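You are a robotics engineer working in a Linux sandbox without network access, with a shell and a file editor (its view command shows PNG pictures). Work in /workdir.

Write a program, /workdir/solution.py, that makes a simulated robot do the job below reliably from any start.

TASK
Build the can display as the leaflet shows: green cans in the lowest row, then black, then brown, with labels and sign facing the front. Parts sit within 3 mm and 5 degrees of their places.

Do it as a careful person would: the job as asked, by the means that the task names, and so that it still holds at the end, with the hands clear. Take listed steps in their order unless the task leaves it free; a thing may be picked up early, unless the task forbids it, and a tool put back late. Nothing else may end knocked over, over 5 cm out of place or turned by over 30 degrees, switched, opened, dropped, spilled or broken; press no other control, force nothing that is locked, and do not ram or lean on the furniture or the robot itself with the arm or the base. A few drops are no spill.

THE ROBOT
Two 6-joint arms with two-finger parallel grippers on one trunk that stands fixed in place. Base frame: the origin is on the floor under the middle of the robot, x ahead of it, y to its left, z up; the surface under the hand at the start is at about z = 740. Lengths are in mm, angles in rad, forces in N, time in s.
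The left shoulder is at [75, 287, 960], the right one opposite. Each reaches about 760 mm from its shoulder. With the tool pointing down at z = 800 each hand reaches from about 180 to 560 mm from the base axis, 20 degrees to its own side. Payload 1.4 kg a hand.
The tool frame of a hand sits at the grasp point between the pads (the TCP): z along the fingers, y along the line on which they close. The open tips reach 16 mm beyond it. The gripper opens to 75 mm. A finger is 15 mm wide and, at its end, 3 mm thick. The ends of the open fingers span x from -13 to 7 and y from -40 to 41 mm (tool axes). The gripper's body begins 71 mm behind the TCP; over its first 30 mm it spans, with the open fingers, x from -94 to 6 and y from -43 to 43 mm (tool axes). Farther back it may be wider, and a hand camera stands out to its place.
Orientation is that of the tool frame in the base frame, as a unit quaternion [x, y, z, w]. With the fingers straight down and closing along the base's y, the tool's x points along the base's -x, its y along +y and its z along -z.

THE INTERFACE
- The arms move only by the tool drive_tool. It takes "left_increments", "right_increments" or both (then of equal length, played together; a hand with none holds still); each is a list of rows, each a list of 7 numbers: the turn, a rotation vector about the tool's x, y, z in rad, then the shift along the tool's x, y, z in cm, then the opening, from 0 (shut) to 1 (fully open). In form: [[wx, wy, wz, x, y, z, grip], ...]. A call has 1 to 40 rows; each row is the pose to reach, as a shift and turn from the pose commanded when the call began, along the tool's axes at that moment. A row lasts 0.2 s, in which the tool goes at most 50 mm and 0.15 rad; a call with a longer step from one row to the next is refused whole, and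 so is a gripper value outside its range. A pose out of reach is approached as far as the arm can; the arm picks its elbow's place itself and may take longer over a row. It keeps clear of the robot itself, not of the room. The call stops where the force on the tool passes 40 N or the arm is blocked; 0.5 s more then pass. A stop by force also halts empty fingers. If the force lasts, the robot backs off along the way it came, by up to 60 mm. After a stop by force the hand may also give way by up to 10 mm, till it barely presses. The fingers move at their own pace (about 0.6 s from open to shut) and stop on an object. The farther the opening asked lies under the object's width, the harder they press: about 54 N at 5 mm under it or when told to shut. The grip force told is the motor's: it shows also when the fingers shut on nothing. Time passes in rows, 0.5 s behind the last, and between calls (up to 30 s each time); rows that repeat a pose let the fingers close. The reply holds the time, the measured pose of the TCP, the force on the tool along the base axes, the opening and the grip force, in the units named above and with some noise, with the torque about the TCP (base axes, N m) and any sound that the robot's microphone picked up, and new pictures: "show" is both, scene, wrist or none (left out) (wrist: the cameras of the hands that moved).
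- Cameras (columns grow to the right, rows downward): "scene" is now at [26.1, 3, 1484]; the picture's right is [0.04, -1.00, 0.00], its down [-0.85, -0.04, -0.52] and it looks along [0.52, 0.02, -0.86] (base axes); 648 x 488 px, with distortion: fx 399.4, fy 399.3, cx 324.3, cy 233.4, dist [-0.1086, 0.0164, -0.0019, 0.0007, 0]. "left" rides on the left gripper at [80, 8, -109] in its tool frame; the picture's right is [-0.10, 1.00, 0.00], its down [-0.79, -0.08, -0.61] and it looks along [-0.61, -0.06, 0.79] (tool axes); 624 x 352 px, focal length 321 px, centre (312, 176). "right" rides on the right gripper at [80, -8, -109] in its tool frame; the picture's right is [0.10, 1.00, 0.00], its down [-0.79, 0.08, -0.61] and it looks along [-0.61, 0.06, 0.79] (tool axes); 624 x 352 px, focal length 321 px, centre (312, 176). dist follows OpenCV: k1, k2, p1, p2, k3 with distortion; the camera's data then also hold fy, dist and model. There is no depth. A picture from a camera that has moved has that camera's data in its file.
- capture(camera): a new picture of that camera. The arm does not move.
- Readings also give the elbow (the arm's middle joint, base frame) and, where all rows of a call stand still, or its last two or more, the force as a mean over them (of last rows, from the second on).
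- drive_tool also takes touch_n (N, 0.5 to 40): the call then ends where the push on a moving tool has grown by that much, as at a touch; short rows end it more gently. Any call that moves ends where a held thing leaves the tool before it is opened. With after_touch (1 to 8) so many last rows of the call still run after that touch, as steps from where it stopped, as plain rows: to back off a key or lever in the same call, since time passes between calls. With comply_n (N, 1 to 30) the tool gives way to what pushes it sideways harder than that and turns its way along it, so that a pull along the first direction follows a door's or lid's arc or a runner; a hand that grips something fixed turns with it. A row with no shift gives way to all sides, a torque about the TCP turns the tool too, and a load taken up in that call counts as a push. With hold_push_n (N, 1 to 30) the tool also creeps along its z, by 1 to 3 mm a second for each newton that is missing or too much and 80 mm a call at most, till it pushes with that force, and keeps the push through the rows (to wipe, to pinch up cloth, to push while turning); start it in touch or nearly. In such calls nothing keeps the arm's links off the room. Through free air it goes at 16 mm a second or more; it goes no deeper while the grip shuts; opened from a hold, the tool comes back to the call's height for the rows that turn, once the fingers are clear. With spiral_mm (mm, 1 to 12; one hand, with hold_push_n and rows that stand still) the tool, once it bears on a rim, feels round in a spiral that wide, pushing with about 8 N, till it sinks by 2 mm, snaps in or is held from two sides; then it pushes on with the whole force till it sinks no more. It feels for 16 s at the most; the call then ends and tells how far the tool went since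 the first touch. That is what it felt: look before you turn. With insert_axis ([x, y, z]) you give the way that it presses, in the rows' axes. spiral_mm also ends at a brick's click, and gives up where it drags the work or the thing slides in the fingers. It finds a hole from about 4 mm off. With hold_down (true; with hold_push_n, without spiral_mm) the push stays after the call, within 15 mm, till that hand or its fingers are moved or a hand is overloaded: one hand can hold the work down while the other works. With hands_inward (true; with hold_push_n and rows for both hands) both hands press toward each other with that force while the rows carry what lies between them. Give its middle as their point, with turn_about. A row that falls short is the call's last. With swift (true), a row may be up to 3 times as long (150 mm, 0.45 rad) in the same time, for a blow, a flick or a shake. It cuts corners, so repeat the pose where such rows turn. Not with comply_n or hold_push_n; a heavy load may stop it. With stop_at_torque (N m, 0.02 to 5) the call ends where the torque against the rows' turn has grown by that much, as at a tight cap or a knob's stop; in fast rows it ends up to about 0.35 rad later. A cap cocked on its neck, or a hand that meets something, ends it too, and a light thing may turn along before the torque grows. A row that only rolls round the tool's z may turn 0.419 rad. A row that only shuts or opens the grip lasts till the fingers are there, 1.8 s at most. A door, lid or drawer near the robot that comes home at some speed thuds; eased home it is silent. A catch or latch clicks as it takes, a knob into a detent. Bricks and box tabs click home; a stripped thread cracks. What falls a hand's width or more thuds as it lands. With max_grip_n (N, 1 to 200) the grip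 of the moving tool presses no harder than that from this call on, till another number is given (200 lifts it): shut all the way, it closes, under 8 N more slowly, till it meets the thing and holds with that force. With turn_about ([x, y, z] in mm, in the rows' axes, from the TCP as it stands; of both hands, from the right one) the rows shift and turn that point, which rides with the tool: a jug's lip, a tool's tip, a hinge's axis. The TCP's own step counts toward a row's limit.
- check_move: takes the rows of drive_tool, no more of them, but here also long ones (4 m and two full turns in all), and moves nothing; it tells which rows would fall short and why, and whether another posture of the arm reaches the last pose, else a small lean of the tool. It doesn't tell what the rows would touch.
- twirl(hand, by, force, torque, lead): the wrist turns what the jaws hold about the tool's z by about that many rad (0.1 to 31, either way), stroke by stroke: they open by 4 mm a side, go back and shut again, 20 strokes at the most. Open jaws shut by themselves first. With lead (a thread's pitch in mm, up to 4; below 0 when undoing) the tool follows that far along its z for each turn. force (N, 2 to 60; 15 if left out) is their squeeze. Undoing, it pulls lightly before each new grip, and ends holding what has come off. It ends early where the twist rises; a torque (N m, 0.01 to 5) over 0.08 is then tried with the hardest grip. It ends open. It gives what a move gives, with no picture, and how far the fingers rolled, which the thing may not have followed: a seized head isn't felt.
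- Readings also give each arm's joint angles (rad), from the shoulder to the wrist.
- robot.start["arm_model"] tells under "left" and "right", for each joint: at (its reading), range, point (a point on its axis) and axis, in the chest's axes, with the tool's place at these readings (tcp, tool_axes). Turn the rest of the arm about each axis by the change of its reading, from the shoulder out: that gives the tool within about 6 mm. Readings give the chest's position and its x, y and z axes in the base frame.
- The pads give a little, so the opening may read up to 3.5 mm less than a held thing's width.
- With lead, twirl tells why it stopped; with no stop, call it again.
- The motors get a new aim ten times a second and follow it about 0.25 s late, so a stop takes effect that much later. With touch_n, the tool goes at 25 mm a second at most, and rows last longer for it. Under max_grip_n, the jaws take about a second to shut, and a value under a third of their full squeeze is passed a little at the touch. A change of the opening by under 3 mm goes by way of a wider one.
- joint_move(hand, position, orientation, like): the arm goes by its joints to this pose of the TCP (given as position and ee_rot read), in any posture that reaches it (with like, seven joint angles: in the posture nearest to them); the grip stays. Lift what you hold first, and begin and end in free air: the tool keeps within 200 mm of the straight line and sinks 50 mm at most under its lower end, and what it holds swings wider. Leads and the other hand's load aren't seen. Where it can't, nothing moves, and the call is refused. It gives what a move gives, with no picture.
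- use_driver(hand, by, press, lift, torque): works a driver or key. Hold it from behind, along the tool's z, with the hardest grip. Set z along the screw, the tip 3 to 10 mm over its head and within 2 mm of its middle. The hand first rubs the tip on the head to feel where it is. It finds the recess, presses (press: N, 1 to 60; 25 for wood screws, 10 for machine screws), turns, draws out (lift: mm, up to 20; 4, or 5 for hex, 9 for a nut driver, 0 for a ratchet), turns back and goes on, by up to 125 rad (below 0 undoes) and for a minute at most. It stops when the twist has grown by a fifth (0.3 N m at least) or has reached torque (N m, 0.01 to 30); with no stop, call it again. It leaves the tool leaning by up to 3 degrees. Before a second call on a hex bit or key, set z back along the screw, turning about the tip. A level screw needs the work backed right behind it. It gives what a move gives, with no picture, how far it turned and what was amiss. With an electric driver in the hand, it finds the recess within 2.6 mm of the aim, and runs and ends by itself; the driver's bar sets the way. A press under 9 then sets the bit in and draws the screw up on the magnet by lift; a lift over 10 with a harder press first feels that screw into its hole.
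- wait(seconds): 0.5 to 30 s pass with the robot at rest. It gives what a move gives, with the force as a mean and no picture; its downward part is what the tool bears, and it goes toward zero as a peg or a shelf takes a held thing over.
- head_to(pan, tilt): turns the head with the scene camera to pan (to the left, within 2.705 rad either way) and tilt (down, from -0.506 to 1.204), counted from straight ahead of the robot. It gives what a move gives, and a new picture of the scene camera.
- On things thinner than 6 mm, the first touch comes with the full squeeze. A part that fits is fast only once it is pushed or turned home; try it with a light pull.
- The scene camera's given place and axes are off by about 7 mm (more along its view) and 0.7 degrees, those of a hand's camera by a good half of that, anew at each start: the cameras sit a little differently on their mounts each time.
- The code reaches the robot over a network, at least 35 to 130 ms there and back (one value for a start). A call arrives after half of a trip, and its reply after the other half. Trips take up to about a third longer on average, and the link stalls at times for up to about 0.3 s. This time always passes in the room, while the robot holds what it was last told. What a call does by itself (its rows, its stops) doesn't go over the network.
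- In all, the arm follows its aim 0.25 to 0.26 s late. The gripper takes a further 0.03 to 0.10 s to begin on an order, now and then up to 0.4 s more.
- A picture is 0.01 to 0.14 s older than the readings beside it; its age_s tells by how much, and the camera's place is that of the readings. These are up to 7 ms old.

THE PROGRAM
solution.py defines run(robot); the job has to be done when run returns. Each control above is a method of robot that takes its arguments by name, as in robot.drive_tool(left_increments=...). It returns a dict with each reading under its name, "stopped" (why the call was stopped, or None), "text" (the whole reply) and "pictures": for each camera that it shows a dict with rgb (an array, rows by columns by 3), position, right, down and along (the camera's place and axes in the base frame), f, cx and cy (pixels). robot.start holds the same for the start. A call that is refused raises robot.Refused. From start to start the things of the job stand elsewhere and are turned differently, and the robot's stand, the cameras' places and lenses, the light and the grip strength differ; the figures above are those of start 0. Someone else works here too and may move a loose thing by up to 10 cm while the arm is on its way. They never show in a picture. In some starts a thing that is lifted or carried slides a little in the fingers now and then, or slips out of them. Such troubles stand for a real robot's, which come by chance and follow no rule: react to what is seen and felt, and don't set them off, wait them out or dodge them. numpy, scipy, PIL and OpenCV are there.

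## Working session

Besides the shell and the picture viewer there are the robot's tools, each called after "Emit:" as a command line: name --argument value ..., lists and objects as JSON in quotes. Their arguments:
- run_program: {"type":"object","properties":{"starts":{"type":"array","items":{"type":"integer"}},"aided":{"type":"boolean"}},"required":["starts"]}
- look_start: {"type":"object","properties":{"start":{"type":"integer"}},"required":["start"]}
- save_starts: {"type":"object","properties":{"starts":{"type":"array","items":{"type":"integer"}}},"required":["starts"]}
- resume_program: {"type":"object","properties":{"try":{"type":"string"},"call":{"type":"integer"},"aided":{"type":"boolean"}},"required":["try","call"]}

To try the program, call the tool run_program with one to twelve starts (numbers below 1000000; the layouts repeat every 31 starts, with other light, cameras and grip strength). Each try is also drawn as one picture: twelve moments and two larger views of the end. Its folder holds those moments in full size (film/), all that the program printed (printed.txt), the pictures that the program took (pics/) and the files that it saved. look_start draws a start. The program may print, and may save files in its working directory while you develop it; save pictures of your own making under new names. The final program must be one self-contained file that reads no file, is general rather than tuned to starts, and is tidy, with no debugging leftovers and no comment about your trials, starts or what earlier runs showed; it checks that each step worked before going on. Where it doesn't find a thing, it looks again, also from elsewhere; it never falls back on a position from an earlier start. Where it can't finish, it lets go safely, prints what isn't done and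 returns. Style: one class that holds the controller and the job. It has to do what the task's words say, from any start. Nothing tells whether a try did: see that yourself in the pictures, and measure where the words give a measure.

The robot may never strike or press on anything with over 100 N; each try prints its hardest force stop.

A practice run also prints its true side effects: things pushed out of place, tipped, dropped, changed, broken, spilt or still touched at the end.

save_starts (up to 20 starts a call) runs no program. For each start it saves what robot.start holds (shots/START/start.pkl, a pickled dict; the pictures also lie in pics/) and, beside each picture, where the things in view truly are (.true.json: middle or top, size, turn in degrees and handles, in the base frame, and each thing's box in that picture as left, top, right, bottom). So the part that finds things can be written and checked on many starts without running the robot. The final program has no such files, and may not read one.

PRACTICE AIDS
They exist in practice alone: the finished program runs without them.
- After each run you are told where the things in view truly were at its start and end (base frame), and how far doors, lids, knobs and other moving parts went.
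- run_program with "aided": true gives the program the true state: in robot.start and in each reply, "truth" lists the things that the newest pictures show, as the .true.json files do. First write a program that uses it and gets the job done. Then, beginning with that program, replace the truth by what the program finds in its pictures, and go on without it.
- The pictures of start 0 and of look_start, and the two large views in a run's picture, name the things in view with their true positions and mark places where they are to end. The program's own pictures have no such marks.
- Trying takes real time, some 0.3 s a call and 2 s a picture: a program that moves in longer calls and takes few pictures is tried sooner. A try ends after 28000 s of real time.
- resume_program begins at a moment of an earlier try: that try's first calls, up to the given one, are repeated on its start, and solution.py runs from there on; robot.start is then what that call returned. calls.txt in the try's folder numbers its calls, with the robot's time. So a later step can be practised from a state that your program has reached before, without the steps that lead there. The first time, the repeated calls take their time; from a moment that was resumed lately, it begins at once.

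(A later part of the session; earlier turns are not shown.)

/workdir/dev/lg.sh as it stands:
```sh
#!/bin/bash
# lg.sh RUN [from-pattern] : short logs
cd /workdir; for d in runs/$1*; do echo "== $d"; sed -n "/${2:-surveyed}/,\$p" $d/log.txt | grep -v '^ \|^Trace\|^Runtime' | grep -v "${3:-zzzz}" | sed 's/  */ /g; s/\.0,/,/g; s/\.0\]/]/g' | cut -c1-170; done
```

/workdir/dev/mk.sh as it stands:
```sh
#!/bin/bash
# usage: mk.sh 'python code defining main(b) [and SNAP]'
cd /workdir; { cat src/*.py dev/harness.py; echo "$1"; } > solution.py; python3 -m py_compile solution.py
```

```bash
cd /workdir; dev/lg.sh 024_start4 "STEP left side" look | head -90; dev/lg.sh 024_start1 "STEP left side" look | head -20;  dev/lg.sh 024_start7 "STEP left side" look | head -14
```

```text
== runs/024_start4
[79 105s] STEP left side
[80 105s] reach left side4 est [489.7 -99.7 748. ] yaw 0.7 tilt 0.1 TRUE [495, -90, 835] 1.0 0 z[748, 923] grasp 4 [33. 0. 70.] tilt 40
[90 121s] shut 8.4 off [2.5 1.2 0.7] [-0.1 0.3 0.1]
[94 124s] insert left side
[103 134s] press from [-1.6 2. -0.2] [0.3 0.2 0. ] [379, 175, 869] 0.0 12 z[773, 965]
[106 140s] miss side4 1.8 1.5 0.3 [ 1.6 -0.5 -1.2] [0.1 0.1 0.2] [382, 187, 839] 1.0 0 z[751, 927]
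[109 144s] let go side4 est [380.2 177.7 750.2] yaw 0.2 tilt 1.6 TRUE [382, 187, 838] 1.0 0 z[751, 926]
[109 144s] miss side4 2.5 3.8 1.6 [ 2.4 -0.5 -0.8] [-0.4 -1.6 -0.1] [382, 187, 838] 1.0 0 z[751, 926]
[111 147s] miss side4 1.4 2.3 0.7 [ 1.3 -0.1 -1. ] [ 0. -0.7 0.2] [382, 187, 838] 1.0 0 z[751, 926]
[111 147s] STEP right side
[112 147s] reach right side5 est [ 491.2 -144.7 748. ] yaw 0.7 tilt 0.0 TRUE [496, -135, 835] 1.0 0 z[748, 923] grasp 3 [33. 0. 70.] tilt 35
[119 161s] shut 8.4 off [-4.8 2.3 -0.2] [-0.3 -0.8 0.8]
[122 163s] insert right side
[128 170s] press from [ 0.3 -0.7 0.4] [0. 0.1 0.1] [384, -57, 866] 1.0 11 z[773, 959]
[131 177s] miss side5 4.1 2.2 1.0 [3.9 0.5 0.6] [ 0.3 -0.9 -0.4] [385, -43, 840] 0.0 1 z[751, 929]
[134 180s] let go side5 est [383.4 -51.1 750.6] yaw 0.1 tilt 2.0 TRUE [384, -43, 838] 0.0 0 z[751, 926]
[134 180s] miss side5 4.7 4.1 2.0 [ 4.4 0.9 -0.4] [ 0.1 -2. -0.2] [384, -43, 838] 0.0 0 z[751, 926]
[136 183s] miss side5 3.4 3.2 1.7 [ 3.3 0. -0.1] [-0.3 -1.7 -0.2] [384, -43, 838] 0.0 0 z[751, 926]
[138 185s] miss side5 0.6 1.7 0.5 [0.6 0. 0.7] [-0.1 -0.5 -0.1] [384, -43, 838] 0.0 0 z[751, 926]
[138 185s] STEP lowest shelf
[139 185s] reach left long1 est [364.7 381.9 740. ] yaw 81.7 tilt 0.0 TRUE [369, 389, 746] -98.0 0 z[740, 752] grasp 2 [ 0. 0. 18.] tilt 0
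[151 202s] shut 59.8 off [-0.3 -1.2 0.9] [ 0.5 -0.2 0.4]
[154 204s] insert lowest shelf
[161 223s] press from [-0.7 -0.2 0.1] [-0.2 0.3 -0.2] [309, 73, 809] 90.0 0 z[803, 815]
[164 226s] miss long1 2.1 16.1 0.6 [-1.4 -0.4 15.6] [0.4 0.1 0.4] [308, 74, 801] 91.0 0 z[795, 807]
[173 234s] press from [-0.9 -1.5 -0.2] [-0.3 0. 0.1] [307, 73, 807] 90.0 0 z[801, 814]
[176 237s] miss long1 2.7 16.4 0.2 [-2. -1.5 16. ] [0. 0.2 0.1] [307, 75, 801] 90.0 0 z[795, 807]
[185 245s] press from [ 0.3 1.7 -0.5] [-0.4 -0.1 0.3] [311, 71, 807] 91.0 0 z[800, 813]
[188 248s] miss long1 1.7 0.7 0.2 [-1.1 0.8 0.4] [0. 0.1 0.2] [309, 73, 785] 91.0 0 z[779, 791]
[191 252s] let go long1 est [305.8 63.9 778.7] yaw -89.2 tilt 0.1 TRUE [309, 72, 785] 91.0 0 z[779, 791]
[191 252s] miss long1 1.9 0.4 0.4 [ 0.1 1.2 -0.3] [0.1 0. 0.3] [309, 72, 785] 91.0 0 z[779, 791]
[191 252s] STEP middle shelf
[192 252s] reach left long2 est [465.5 398.9 740. ] yaw 92.0 tilt 0.0 grasp 2 [ 0. 0. 18.] tilt 0
[197 266s] shut 59.8 off [-0.7 -2. -0.7] [ 0.5 -0.2 0. ]
[199 267s] insert middle shelf
[207 287s] press from [-0.4 -0.3 -0.1] [-0.1 0.1 -0.1] [370, 72, 838] 90.0 0 z[831, 844]
[210 290s] miss long2 1.2 0.5 0.5 [-0. -0.2 0.3] [-0.1 -0.1 0.4] [370, 73, 815] 91.0 0 z[809, 821]
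[213 294s] let go long2 est [366.9 64.9 809.7] yaw -89.0 tilt 0.1 TRUE [370, 73, 815] 91.0 0 z[809, 821]
[213 294s] miss long2 1.5 0.8 0.5 [-0.6 -0.2 0.6] [ 0.1 -0.1 0.5] [370, 73, 815] 91.0 0 z[809, 821]
[213 294s] STEP top shelf
[214 294s] reach left shor3 est [556.1 384. 739.9] yaw 90.5 tilt 0.0 TRUE [560, 391, 746] -90.0 0 z[740, 752] grasp 2 [ 0. 0. 18.] tilt 0
[219 309s] shut 59.8 off [ 0.4 -0.9 -1.1] [ 0.7 -0.1 -0.1]
[222 312s] insert top shelf
[229 329s] press from [0.6 0.2 0.7] [-0. -0.3 0. ] [432, 73, 868] 90.0 0 z[862, 875]
[232 332s] miss shor3 3.8 16.5 3.8 [-2.7 -1.1 8.1] [ 0. -3.7 -0.4] [431, 76, 853] 90.0 4 z[838, 868]
[241 340s] press from [-1.5 2.1 3.7] [ 0.6 -0.4 0. ] [434, 73, 871] 90.0 1 z[864, 879]
[244 344s] miss shor3 5.9 16.8 0.6 [-4.7 -3.4 16.3] [0.5 0.1 0. ] [429, 78, 861] 90.0 1 z[855, 867]
[253 352s] press from [-0.1 -0. 0.4] [ 0.2 -0.1 -0.1] [432, 73, 868] 90.0 0 z[862, 874]
[256 355s] miss shor3 6.9 16.6 0.4 [-5.1 -3.7 16.3] [ 0.2 0.1 -0.3] [429, 79, 861] 90.0 0 z[855, 867]
[262 361s] press from [-2.1 1.2 -0.1] [-0.2 0.1 0.2] [434, 74, 868] 90.0 0 z[861, 874]
[265 364s] miss shor3 7.7 17.0 0.5 [-6.9 -3. 16.3] [-0.4 0.2 0.2] [430, 80, 861] 90.0 0 z[855, 867]
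[274 371s] press from [ 0.3 2. -0.5] [-0.3 0. 0.1] [435, 72, 867] 90.0 1 z[859, 875]
[277 374s] miss shor3 2.3 1.4 0.8 [-2. 0.7 0.7] [-0.8 0.1 0.1] [434, 74, 845] 90.0 1 z[839, 852]
[280 378s] let go shor3 est [430.5 66.5 839.9] yaw -89.4 tilt 0.1 TRUE [434, 74, 845] 90.0 0 z[839, 851]
[280 378s] miss shor3 1.7 1.1 0.1 [-1.4 0.8 0.9] [0. 0.1 0.1] [434, 74, 845] 90.0 0 z[839, 851]
[280 378s] STEP sign
[281 378s] reach right sign6 est [ 494.6 -182.2 748.2] yaw -179.6 tilt 0.2 TRUE [497, -174, 778] -180.0 0 z[748, 808] grasp 140 [20. 0. 44.] tilt 40
[294 398s] shut 4.2 off [-2.3 0.3 0.8] [-0. -0.2 -0.1]
[297 399s] insert sign
[307 414s] press from [ 0.6 -1.6 -3.2] [-0.2 -0.2 0.1] [473, 71, 966] -90.0 10 z[929, 1002]
[310 421s] miss sign6 1.2 14.6 1.3 [ 0.2 -0.9 11.7] [ 0.3 -1.3 0.1] [476, 74, 944] -90.0 2 z[910, 978]
[319 428s] press from [-0.4 -0. -0. ] [-0.1 -0.1 0. ] [472, 73, 970] -90.0 10 z[931, 1008]
[322 435s] miss sign6 5.3 16.4 0.6 [-2.6 -4. 15.7] [ 0.4 0.3 -0.3] [473, 76, 948] -90.0 0 z[918, 978]
[330 441s] press from [0.8 1.4 0.1] [ 0.2 0.1 -0. ] [473, 73, 970] -90.0 10 z[933, 1007]
[333 448s] miss sign6 10.3 16.1 2.0 [-9.4 -2.6 11.9] [-0.2 1.9 0.8] [475, 82, 944] -89.0 2 z[910, 979]
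[343 456s] press from [ 1.2 -0.4 0.6] [-0.3 0. -0. ] [471, 70, 968] -90.0 10 z[931, 1004]
[346 463s] miss sign6 4.0 15.9 1.1 [-0.6 -2.3 13.9] [ 0.1 -0.9 -0.7] [475, 75, 946] -90.0 1 z[914, 978]
[356 470s] press from [-1.7 -0.8 -2.5] [0.3 0.2 0.1] [471, 72, 965] -89.0 10 z[928, 1002]
[359 477s] miss sign6 9.2 16.6 1.7 [-7. -2.6 16.2] [ 0.9 -0.1 1.5] [474, 81, 948] -88.0 0 z[918, 979]
[369 485s] press from [ 0.6 2.1 -1.3] [-0.2 -0.2 0.2] [475, 72, 967] -89.0 10 z[930, 1003]
[372 492s] miss sign6 2.7 1.7 0.4 [-2.6 -0.4 1.5] [-0.4 0.1 -0.1] [478, 76, 933] -90.0 1 z[902, 964]
[375 496s] let go sign6 est [470.6 68.3 903.1] yaw -89.7 tilt 0.6 TRUE [477, 74, 932] -90.0 0 z[902, 962]
[375 496s] miss sign6 2.6 1.4 0.6 [-2.6 -0.4 -0.1] [-0.1 -0.6 0. ] [477, 74, 932] -90.0 0 z[902, 962]
== runs/024_start1
[29 52s] STEP left side
[30 52s] reach right side4 est [ 527.9 -188.4 748.1] yaw 2.5 tilt 0.1 TRUE [523, -192, 835] 2.0 0 z[748, 923] grasp 3 [33. 0. 70.] tilt 35
[37 67s] shut 8.3 off [-7.4 0.5 -1.9] [-0.1 -1.3 -0. ]
[40 70s] insert left side
[51 81s] press from [1.3 4.2 2.7] [ 0.8 -0.3 -0.1] [367, 104, 869] -2.0 16 z[765, 974]
[56 88s] miss side4 15.0 9.5 1.6 [-6.5 11.4 9. ] [ 1.2 -0.2 1.1] [360, 124, 853] 0.0 2 z[765, 940]
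[67 100s] press from [ 1.1 -5. -2.6] [-0.5 0.3 -0.2] [378, 97, 865] 0.0 10 z[771, 959]
[70 107s] miss side4 5.2 14.7 1.3 [-3.7 3.1 13. ] [-0.9 -0.9 0.3] [373, 117, 853] 1.0 1 z[765, 940]
[79 116s] press from [1.1 0.5 2.6] [ 0.1 -0. -0.1] [378, 100, 871] 0.0 11 z[777, 965]
[82 123s] miss side4 5.0 13.5 1.2 [-4.9 0.2 12.7] [-1. -0.4 0.4] [375, 114, 848] 0.0 3 z[755, 940]
[89 130s] press from [-0.4 0.2 -0.7] [ 0.2 -0.2 0. ] [376, 100, 867] 0.0 11 z[773, 962]
[92 137s] miss side4 3.8 15.5 1.5 [-1. 2.6 13.4] [-0.9 -1.1 0.5] [374, 117, 853] 1.0 1 z[765, 940]
[101 146s] press from [0.9 6.8 5.9] [ 0.8 -0.5 0. ] [378, 104, 875] 0.0 12 z[780, 970]
[104 153s] miss side4 6.1 1.4 1.0 [5.6 1.1 0.1] [ 0.1 -0.8 -0.7] [381, 113, 839] 0.0 1 z[751, 928]
[113 162s] press from [ 2.7 0.7 -0.1] [ 0.2 0. -0.2] [380, 100, 869] 0.0 11 z[775, 963]
[116 169s] miss side4 0.9 11.8 0.4 [ 0.3 0.9 11.6] [-0.4 -0.1 0. ] [379, 113, 848] 0.0 2 z[756, 940]
[125 178s] press from [ 2.8 -0.8 2.2] [ 0.1 -0. -0.2] [381, 99, 871] 0.0 11 z[776, 965]
[128 185s] miss side4 6.1 15.6 1.2 [ 5.5 -2.1 13.5] [-0.4 -1.1 0.2] [381, 111, 852] 0.0 0 z[765, 940]
[131 188s] PRINT Setback: the left side did not go in
== runs/024_start7
[38 72s] STEP left side
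[39 72s] reach right side4 est [ 360.5 -193.4 748.1] yaw 3.6 tilt 0.2 TRUE [362, -184, 835] 4.0 0 z[748, 923] grasp 3 [33. 0. 70.] tilt 35
[48 87s] shut 8.4 off [0.2 0.9 0.3] [-0.2 -0.1 -0.3]
[50 88s] insert left side
[59 98s] press from [-0.5 -3.2 -3.4] [-0.4 -0. -0.1] [339, 105, 865] 2.0 10 z[772, 957]
[62 105s] miss side4 11.5 9.2 1.8 [-11.4 1.4 5.9] [ 0.4 1.8 -0.1] [332, 121, 846] 1.0 4 z[752, 941]
[70 113s] press from [ 0.7 -1.5 0. ] [ 0. -0.3 0.2] [341, 105, 869] 2.0 10 z[775, 962]
[73 119s] miss side4 2.9 9.0 0.2 [-2.6 1.1 8.8] [ 0.2 0.1 -0.1] [338, 121, 848] 1.0 3 z[756, 940]
[80 126s] press from [-1.1 -1.9 0.9] [-0. 0.1 0.2] [339, 105, 870] 2.0 11 z[777, 963]
[83 133s] miss side4 10.2 10.5 2.1 [-10.1 1.1 6.6] [ 0.3 2.1 -0.1] [333, 120, 847] 1.0 4 z[752, 941]
[92 142s] press from [-0.1 -5.3 -3. ] [-0.5 0.2 -0.3] [339, 103, 865] 2.0 10 z[772, 957]
[95 149s] miss side4 7.4 14.4 1.0 [-6.7 -1.4 13.9] [-0.5 -0.2 0.9] [334, 118, 853] 2.0 1 z[764, 943]
[104 158s] press from [ 1.1 -3. -2.5] [-0.1 0.1 0.1] [342, 104, 866] 2.0 11 z[773, 959]
```

```bash
cd /workdir && dev/mk.sh "SNAP=('024_start7',50)
def main(b):
    h=b.right; out=[]
    b.travel(h,b.where(b.base)@b.places[0].pose@shift(z=40)@inverse(h.held.pose))
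    a0=h.aim.copy(); w=np.where(h.way,1,-1)
    def go(tag,rows):
        b.drive(h,[a0+w*r for r in rows]); out.append((tag,rows[-1],(h.joints-a0)*w,b.robot.last['right_position']))
    out.append(('0',0,(h.joints-a0)*w,b.robot.last['right_position']))
    x=0
    for i in range(3): go('wait',[x])
    for i in range(5): x+=.003; go('up',[x])
    for i in range(20): x-=.004; go('dn',[x])
    for i in range(2): go('wait',[x])
    for d in (.04,.005,.005,.005,-.04,-.005,-.005,-.005,.055,-.055,.055,-.055): x+=d; go('jump',[x])
    for d in (.055,-.055,.055,-.055): go('slow',[x+d*k/6 for k in range(1,7)]); x+=d
    for t,r,j,p in out: b.say(t,'%.0f'%(r*1000),np.round(j*1000).astype(int),np.round((j-r)*1000).astype(int),p)
    b.say(w,h.lags*1000,b.load_lag(h,h.joints)*1000,a0)
" && echo ok
```

```text
ok
```

Emit:
resume_program --try "024_start7" --call 50 --aided true

```text
start 7: the program ran to its end; ended at 131 s after 47 calls; force stops 0; side effects: cd side0 is still touched; picture: runs/025_start7/film.png
truly, at the start (base frame, mm): display base middle [344.0, 6.0, 752.0], turned -89.0 degrees; stepped side middle [362.0, -184.0, 835.0], turned 4.0 degrees; stepped side middle [365.0, -229.0, 835.0], turned 4.0 degrees; three-well shelf middle [234.0, 312.0, 746.0], turned -89.0 degrees; slim sweet corn tuna can middle [235.0, -366.0, 768.0], turned -88.0 degrees; slim sweet corn tuna can middle [334.0, -461.0, 768.0], turned -61.0 degrees; slim sweet corn tuna can middle [558.0, -311.0, 768.0], turned -47.0 degrees; three-well shelf middle [353.0, 324.0, 746.0], turned -90.0 degrees; slim hot pepper tuna can middle [214.0, -474.0, 768.0], turned 5.0 degrees; slim hot pepper tuna can middle [438.0, -349.0, 768.0], turned -49.0 degrees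; slim hot pepper tuna can middle [571.0, -417.0, 768.0], turned -125.0 degrees; two-well shelf middle [464.0, 308.0, 746.0], turned -92.0 degrees; slim sweet pepper tuna can middle [331.0, -366.0, 768.0], turned -40.0 degrees; slim sweet pepper tuna can middle [430.0, -451.0, 768.0], turned -113.0 degrees; header sign middle [368.0, -274.0, 778.0], turned -176.0 degrees; panel rest middle [365.0, -229.0, 750.0], turned -86.0 degrees
truly, at the end (base frame, mm): display base middle [344.0, 6.0, 752.0], turned -89.0 degrees; stepped side middle [355.0, 106.0, 880.0], turned 1.0 degrees; stepped side middle [365.0, -229.0, 835.0], turned 4.0 degrees; three-well shelf middle [234.0, 312.0, 746.0], turned -89.0 degrees; slim sweet corn tuna can middle [235.0, -366.0, 768.0], turned -88.0 degrees; slim sweet corn tuna can middle [334.0, -461.0, 768.0], turned -61.0 degrees; slim sweet corn tuna can middle [558.0, -311.0, 768.0], turned -47.0 degrees; three-well shelf middle [353.0, 324.0, 746.0], turned -90.0 degrees; slim hot pepper tuna can middle [214.0, -474.0, 768.0], turned 5.0 degrees; slim hot pepper tuna can middle [438.0, -349.0, 768.0], turned -49.0 degrees; slim hot pepper tuna can middle [571.0, -417.0, 768.0], turned -125.0 degrees; two-well shelf middle [464.0, 308.0, 746.0], turned -92.0 degrees; slim sweet pepper tuna can middle [331.0, -366.0, 768.0], turned -40.0 degrees; slim sweet pepper tuna can middle [430.0, -451.0, 768.0], turned -113.0 degrees; header sign middle [368.0, -274.0, 778.0], turned -176.0 degrees; can display leaflet middle [676.0, 62.0, 873.0], turned -102.0 degrees
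calls 97 t 131.5 placed 0
```

```bash
cd /workdir && cut -d']' -f2- runs/025_start7/log.txt
```

```text
 0 0 [ -2 -26 -29 -21 -26 -23] [ -2 -26 -29 -21 -26 -23] [370.7, 125.6, 873.4]
 wait 0 [ -2 -26 -29 -11 -19 -12] [ -2 -26 -29 -11 -19 -12] [370.1, 123.7, 873.1]
 wait 0 [ -2 -26 -29 -11 -19 -12] [ -2 -26 -29 -11 -19 -12] [370.1, 123.7, 873.2]
 wait 0 [ -2 -26 -27 -11 -19 -12] [ -2 -26 -27 -11 -19 -12] [370.1, 123.8, 873.2]
 up 3 [  0 -26 -27 -11 -17 -10] [ -3 -29 -30 -14 -20 -13] [370.0, 124.0, 873.2]
 up 6 [  0 -26 -27 -11 -17  -9] [ -6 -32 -33 -17 -23 -15] [369.9, 124.2, 873.3]
 up 9 [  0 -14 -12   1 -15  -3] [ -9 -23 -21  -8 -24 -12] [370.2, 125.1, 871.3]
 up 12 [  0 -11  -8   5 -15   0] [-12 -23 -20  -7 -27 -12] [369.8, 124.4, 870.0]
 up 15 [  7  -7  -6   8 -10   2] [ -8 -22 -21  -7 -25 -13] [367.8, 125.4, 868.7]
 dn 11 [ 7 -5  2 15 -8  2] [ -4 -16  -9   4 -19  -9] [368.1, 126.4, 871.3]
 dn 7 [ 7 -5  2 15 -8  0] [  0 -12  -5   8 -15  -7] [368.8, 125.9, 871.3]
 dn 3 [ 3 -5  2 15 -8  0] [  0  -8  -1  12 -11  -3] [370.0, 124.9, 871.4]
 dn -1 [ 2 -5  2 15 -8  0] [ 3 -4  3 16 -7  1] [370.4, 124.7, 871.3]
 dn -5 [ 2 -5  2 15 -8  0] [ 7  0  7 20 -3  5] [370.7, 124.6, 871.4]
 dn -9 [ 0 -5  2 15 -8  0] [ 9  4 11 24  1  9] [371.2, 124.2, 871.4]
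 dn -13 [-5 -5  2 10 -8 -2] [ 8  8 15 23  5 11] [374.3, 123.0, 871.4]
 dn -17 [-7 -5 -1  7 -8 -3] [10 12 16 24  9 14] [374.8, 122.9, 871.0]
 dn -21 [-16  -7  -6   3 -12  -3] [ 5 14 15 24  9 18] [377.7, 119.2, 869.0]
 dn -25 [-16  -7 -13  -2 -12  -7] [ 9 18 12 23 13 18] [377.8, 118.9, 867.8]
 dn -29 [-21  -7 -27 -14 -15 -12] [ 8 22  2 15 14 17] [378.4, 116.6, 863.8]
 dn -33 [-23  -7 -27 -14 -17 -16] [10 26  6 19 16 17] [379.0, 115.6, 863.8]
 dn -37 [-30  -7 -27 -14 -26 -19] [ 7 30 10 23 11 18] [380.6, 114.8, 863.5]
 dn -41 [-31  -7 -27 -14 -27 -23] [10 34 14 27 14 18] [381.5, 113.7, 863.6]
 dn -45 [-37  -7 -31 -21 -31 -30] [ 8 38 14 24 14 15] [383.8, 112.8, 863.1]
 dn -49 [-42  -9 -40 -32 -34 -35] [ 7 40  9 17 15 14] [384.9, 111.3, 860.9]
 dn -53 [-45  -9 -40 -32 -40 -38] [ 8 44 13 21 13 15] [386.0, 110.6, 860.7]
 dn -57 [-47  -9 -40 -32 -41 -40] [10 48 17 25 16 17] [386.5, 110.1, 860.7]
 dn -61 [-51  -9 -40 -32 -43 -44] [10 52 21 29 18 17] [387.8, 108.9, 860.5]
 dn -65 [-56 -21 -48 -42 -52 -49] [ 9 44 17 23 13 16] [389.8, 109.2, 864.8]
 wait -65 [-58 -21 -48 -42 -55 -49] [ 7 44 17 23 10 16] [390.0, 108.9, 864.7]
 wait -65 [-58 -21 -48 -42 -55 -49] [ 7 44 17 23 10 16] [390.1, 108.8, 864.8]
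 jump -25 [-35 -21 -48 -35 -50 -40] [-10   4 -23 -10 -25 -15] [380.2, 114.7, 864.1]
 jump -20 [-30 -21 -43 -28 -40 -33] [-10  -1 -23  -8 -20 -13] [378.9, 115.8, 866.0]
 jump -15 [-26 -21 -43 -28 -38 -30] [-11  -6 -28 -13 -23 -15] [378.1, 116.9, 866.0]
 jump -10 [-17 -19 -33 -23 -31 -26] [ -7  -9 -23 -13 -21 -16] [375.8, 120.1, 868.5]
 jump -50 [-44 -21 -33 -21 -34 -33] [ 6 29 17 29 16 17] [386.0, 111.9, 868.6]
 jump -55 [-51 -21 -33 -27 -45 -45] [ 4 34 22 28 10 10] [387.9, 111.2, 868.6]
 jump -60 [-54 -21 -45 -37 -48 -51] [ 6 39 15 23 12  9] [388.9, 109.3, 865.6]
 jump -65 [-58 -21 -45 -41 -50 -54] [ 7 44 20 24 15 11] [390.7, 108.8, 866.1]
 jump -10 [-21 -21 -31 -23 -38 -31] [-11 -11 -21 -13 -28 -21] [376.6, 119.6, 869.1]
 jump -65 [-65 -21 -45 -34 -50 -47] [ 0 44 20 31 15 18] [392.4, 105.4, 865.8]
 jump -10 [-16 -21 -38 -27 -38 -31] [ -6 -11 -28 -17 -28 -21] [374.2, 120.5, 867.7]
 jump -65 [-59 -23 -52 -37 -47 -42] [ 6 42 13 28 18 23] [390.2, 105.8, 863.7]
 slow -10 [-17 -21 -33 -25 -33 -24] [ -7 -11 -23 -15 -23 -14] [375.8, 121.1, 869.5]
 slow -65 [-56 -23 -47 -35 -47 -49] [ 9 42 18 30 18 16] [389.3, 107.6, 865.4]
 slow -10 [-17 -21 -40 -25 -31 -24] [ -7 -11 -30 -15 -21 -14] [374.8, 119.6, 867.5]
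 slow -65 [-59 -23 -45 -35 -52 -52] [ 6 42 20 30 13 13] [390.5, 107.6, 866.2]
 [ 1  1 -1  1  1  1] [[  5.6  20.8  24.3  26.5  12.4  16.3]
] [ 0.   5.   3.1 10.2 -6.3 -0.5] [1.  0.8 1.1 0.8 2.1 1. ]
```

```bash
cd /workdir; wc -l src/*.py dev/*.py dev/*.sh; cat src/a_geo.py src/b_arm.py
```

```text
   108 src/a_geo.py
   111 src/b_arm.py
   198 src/c_shapes.py
    99 src/c_work.py
   235 src/d_vision.py
    88 src/d_words.py
   395 src/e_est.py
   245 src/f_move.py
   163 src/g_plan.py
   414 src/h_job.py
     4 src/z_run.py
    20 dev/a1.py
    19 dev/a2.py
     9 dev/a3.py
    15 dev/a4.py
     6 dev/a5.py
    22 dev/a6.py
    70 dev/ba.py
    44 dev/ba2.py
    29 dev/body.py
    23 dev/disc.py
     8 dev/dump.py
    57 dev/fake.py
    24 dev/fing.py
    52 dev/fing2.py
    42 dev/fing3.py
    85 dev/geo.py
    31 dev/h.py
   104 dev/harness.py
     9 dev/jj.py
    31 dev/kin.py
    32 dev/lab.py
     9 dev/lab2.py
    22 dev/lab3.py
    14 dev/lab4.py
    19 dev/lab5.py
    29 dev/lib0.py
    21 dev/maps.py
     9 dev/mkrooms.py
    12 dev/mo.py
    17 dev/mont.py
    26 dev/r1.py
    15 dev/r2.py
    16 dev/s1.py
    14 dev/show.py
     3 dev/sub.py
    20 dev/sv.py
    11 dev/t1.py
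    38 dev/t2.py
     9 dev/t3.py
    31 dev/t4.py
    11 dev/t5.py
     5 dev/t6.py
    31 dev/t7.py
     9 dev/tab.py
    10 dev/tab2.py
     8 dev/tr.py
   112 dev/vis0.py
     3 dev/lg.sh
     3 dev/mk.sh
  3319 total
"""Builds the can display: base turned to the front, sides, shelves, sign, then the cans.

Every picture is matched against edge models of the parts. One Kalman filter holds the
parts' poses together with the errors of the arms and cameras. Units are mm, rad and N.
"""
from itertools import product
from types import SimpleNamespace as Record

import cv2
import numpy as np
from scipy.ndimage import gaussian_filter
from scipy.sparse.csgraph import dijkstra
from scipy.spatial.transform import Rotation

RAD = np.pi / 180
X, Y, Z = range(3)
EX, EY, EZ = np.eye(3)
TABLE = 740.0


# ------------------------------------------------------------------ poses (4 x 4 matrices)

def norm(v):
    return np.linalg.norm(v, axis=-1)


def unit(v):
    v = np.asarray(v, float)
    return v / np.maximum(norm(v), 1e-9)[..., None]


def wrap(angle, period=2 * np.pi):
    return (angle + period / 2) % period - period / 2


def pose(position, rotation):
    t = np.eye(4)
    t[:3, 3], t[:3, :3] = position, rotation
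    return t


def shift(x=0.0, y=0.0, z=0.0):
    return pose((x, y, z), np.eye(3))


def spin(axis, angle):
    """The turn about X, Y or Z; an array of angles gives an array of poses."""
    t = np.tile(np.eye(4), np.shape(angle) + (1, 1))
    a, b = (axis + 1) % 3, (axis + 2) % 3
    t[..., a, a] = t[..., b, b] = np.cos(angle)
    t[..., b, a], t[..., a, b] = np.sin(angle), -np.sin(angle)
    return t


def flat(x, y, yaw, z=TABLE):
    return shift(x, y, z) @ spin(Z, yaw)


def about(point, motion):
    return shift(*point) @ motion @ shift(*-np.asarray(point, float))


def inverse(t):
    return np.linalg.inv(t)


def apply(t, points):
    return np.asarray(points, float) @ np.swapaxes(t[..., :3, :3], -1, -2) + (
        t[..., None, :3, 3] if t.ndim > 2 else t[:3, 3])


def nudge(vector):
    """The pose with this shift (first three numbers) and rotation vector (last three)."""
    return pose(vector[:3], cv2.Rodrigues(np.array(vector[3:], float))[0])


def offset(a, b):
    """The vector v for which a @ nudge(v) is b."""
    step = inverse(a) @ b
    return np.concatenate([step[:3, 3], Rotation.from_matrix(step[:3, :3]).as_rotvec()])


def adjoint(t):
    """Turns a small nudge of the frame t into the same motion, as a nudge of t's parent."""
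    result = np.zeros((6, 6))
    result[:3, :3] = result[3:, 3:] = t[:3, :3]
    result[:3, 3:] = np.cross(t[:3, 3], t[:3, :3].T).T
    return result


def between(a, b, step, turn):
    """Poses on the straight way from a (left out) to b, at most this far apart."""
    v = offset(a, b)
    count = int(max(norm(v[:3]) / step, norm(v[3:]) / turn)) + 1
    return [a @ nudge(v * (i + 1) / count) for i in range(count)]


def yaw_of(t):
    return np.arctan2(t[1, 0] - t[0, 1], t[0, 0] + t[1, 1])


def tilt_of(t):
    return np.arccos(np.clip(t[2, 2], -1, 1))


def spread(mm, degrees):
    """Six standard deviations of a nudge, from one or three numbers for shift and turn each."""
    return np.concatenate([np.ones(3) * mm, np.ones(3) * degrees * RAD])


# ------------------------------------------------------------------ the arms

JOINTS = [0, 1, 3, 4, 5, 6]
JOINT_AXES = (Z, Y, Y, Y, X, Z)
LINK_MASSES = ((1, (132, 0, 0), 1.4), (2, (126, 0, 0), 1.0), (3, (0, 0, -74), 0.45),
               (4, (0, 0, -35), 0.4), (6, (-40, 0, -90), 0.65))
STIFFNESS = np.array([80, 80, 80, 5, 5, 5]) * 1000.0
FRICTION_LAG = np.array([[9, 27, 22, 22, 15, 15], [-9, -19, -22, -20, -16, -15]]) / 1000
LEAST_BEND = 0.12
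FULL_OPENING = 75.0
TIP = 15.5
DOWN = spin(Y, np.pi)

# Balls (x, y, z, radius) that fill a finger, with y counted from its pad, and the rest of a hand.
FINGER_BALLS = np.array([
    (4.5, 1, 14.5, 1), (-4.5, 1, 14.5, 1), (5, 2, 7, 2), (-3, 2, 7, 2), (-10, 2, 7, 2),
    (5, 2.5, -2, 2.5), (-6, 2.5, -2, 2.5), (-17, 2.5, -2, 2.5), (5, 3.5, -14, 3.5),
    (-6, 3.5, -14, 3.5), (-16, 3.5, -14, 3.5), (-26, 3.5, -14, 3.5), (2, 7, -32, 7),
    (-18, 7, -32, 7), (-38, 7, -32, 7), (-2, 11, -54, 11), (-26, 11, -54, 11), (-52, 11, -54, 11)])
PALM_BALLS = np.array(
    [(x, y, -86, 17) for x in (-9, -33, -56, -79) for y in (-33, -11, 11, 33)]
    + [(-45, 0, z, 36) for z in (-125, -165)]
    + [(88, 0, -119, 29), (50, 0, -135, 12), (20, 0, -140, 12)])
FINGERS = 2 * len(FINGER_BALLS)


def arm_geometry(start, name):
    """The arm as a chain of plain turns and shifts, from the model that the robot tells."""
    model = start['arm_model'][name]
    at, limits, point, axis = (np.array(model[key], float)[JOINTS] for key in ('at', 'range', 'point', 'axis'))
    outward = np.cross(axis[1], EZ)
    outward *= np.sign(outward @ (point[1] - point[0]))
    heading = np.arctan2(outward[1], outward[0])
    plane = inverse(shift(*point[0]) @ spin(Z, heading))
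    p, a = apply(plane, point), axis @ plane[:3, :3].T
    sign = np.sign([a[0, Z], a[1, Y], a[2, Y], a[3, Y], a[4, X], a[5, Z]])
    a = a * sign[:, None]
    pitch = [np.arctan2(-v[Z], v[X]) for v in (p[2] - p[1], p[3] - p[2], a[4])]
    angles = np.array([heading, *np.diff(pitch, prepend=0), -np.arcsin(a[5, Y]), at[5] * sign[5]])
    drop = (p[4] - p[3]) @ np.cross(a[4], EY)
    links = [shift(), shift(p[1, X], 0, p[1, Z]), shift(norm(p[2] - p[1])), shift(norm(p[3] - p[2])),
             shift(z=drop), shift(), shift()]
    arm = Record(root=point[0] + start['chest position'], sign=sign, zero=angles - at * sign,
                 limits=limits, links=links)
    limits[2] = np.sort((np.maximum(limits[2] * sign[2] + arm.zero[2], LEAST_BEND) - arm.zero[2]) * sign[2])
    tool = pose(np.array(model['tcp']) - point[0], Rotation.from_matrix(np.transpose(model['tool_axes'])).as_matrix())
    links[6] = inverse(link_frames(arm, at)[5]) @ tool
    return arm


def link_frames(arm, joints):
    """The frames of the six links and of the tool, seen from the arm's root."""
    angles = joints * arm.sign + arm.zero
    frames, t = [], np.eye(4)
    for i, axis in enumerate(JOINT_AXES):
        t = t @ arm.links[i] @ spin(axis, angles[..., i])
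        frames.append(t)
    return np.stack(frames + [t @ arm.links[6]], axis=-3)


def solve_arm(arm, tool):
    """The joints that give these tool poses, and how far (rad) the elbow is from stretched."""
    wrist = tool @ inverse(arm.links[6])
    x, y, z = np.moveaxis(wrist[..., :3, 3], -1, 0)
    heading = np.arctan2(y, x)
    r = spin(Z, -heading) @ wrist
    pitch = np.arctan2(r[..., 0, 2], r[..., 2, 2])
    upper, fore, drop = arm.links[2][X, 3], arm.links[3][X, 3], arm.links[4][Z, 3]
    out = np.hypot(x, y) - arm.links[1][X, 3] - drop * np.sin(pitch)
    up = z - arm.links[1][Z, 3] - drop * np.cos(pitch)
    elbow = np.arccos(np.clip((out ** 2 + up ** 2 - upper ** 2 - fore ** 2) / (2 * upper * fore), -1, 1))
    shoulder = -np.arctan2(up, out) - np.arctan2(fore * np.sin(elbow), upper + fore * np.cos(elbow))
    angles = np.stack([heading, shoulder, elbow, pitch - shoulder - elbow,
                       -np.arcsin(np.clip(r[..., 1, 2], -1, 1)), np.arctan2(r[..., 1, 0], r[..., 1, 1])], axis=-1)
    middle = arm.limits.mean(axis=1)
    return middle + wrap((angles - arm.zero) * arm.sign - middle), elbow


def joint_axes(arm, frames):
    """The directions of the six joint axes and a point on each."""
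    axes = np.stack([frames[..., i, :3, axis] for i, axis in enumerate(JOINT_AXES)], axis=-2)
    return axes * arm.sign[:, None], frames[..., :6, :3, 3]


def torques(arm, frames, link, point, force):
    """The joint torques (N mm) of a force that acts on this point of a link."""
    axes, pivots = joint_axes(arm, frames)
    where = apply(frames[..., link, :, :], [point])
    return (axes * np.cross(where - pivots, force)).sum(axis=-1) * (np.arange(6) <= link)


def error_terms(arm, joints, lag):
    """What a joint's true angle may differ by from its reading: a constant, flex, sag and play."""
    frames = link_frames(arm, joints)
    weight = sum(torques(arm, frames, link, point, -9.81 * kg * EZ) for link, point, kg in LINK_MASSES)
    lag = lag * np.ones_like(joints)
    return np.stack([np.ones_like(lag), lag, weight / 1000, np.tanh(lag / 0.01)], axis=-2)


def arm_balls(frames, opening):
    """Centres and radii of balls that fill the arm: the fingers first, the upper arm last."""
    hand = np.vstack([FINGER_BALLS, FINGER_BALLS * (1, -1, 1, 1), PALM_BALLS])
    groups = ((6, hand), (3, np.array([(20, 0, -70, 40), (0, 0, 0, 42)])),
              (2, np.array([(x, 0, 0, 42) for x in range(0, 250, 50)])),
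              (1, np.array([(x, 0, 0, 45) for x in range(100, 250, 50)])))
    centres = np.concatenate([apply(frames[..., link, :, :], balls[:, :3]) for link, balls in groups], axis=-2)
    half = np.asarray(opening)[..., None, None] / 2 * frames[..., 6, None, :3, Y]
    centres[..., :FINGERS, :] += half * np.repeat([1, -1], FINGERS // 2)[:, None]
    return centres, np.concatenate([balls[:, 3] for _, balls in groups])
```

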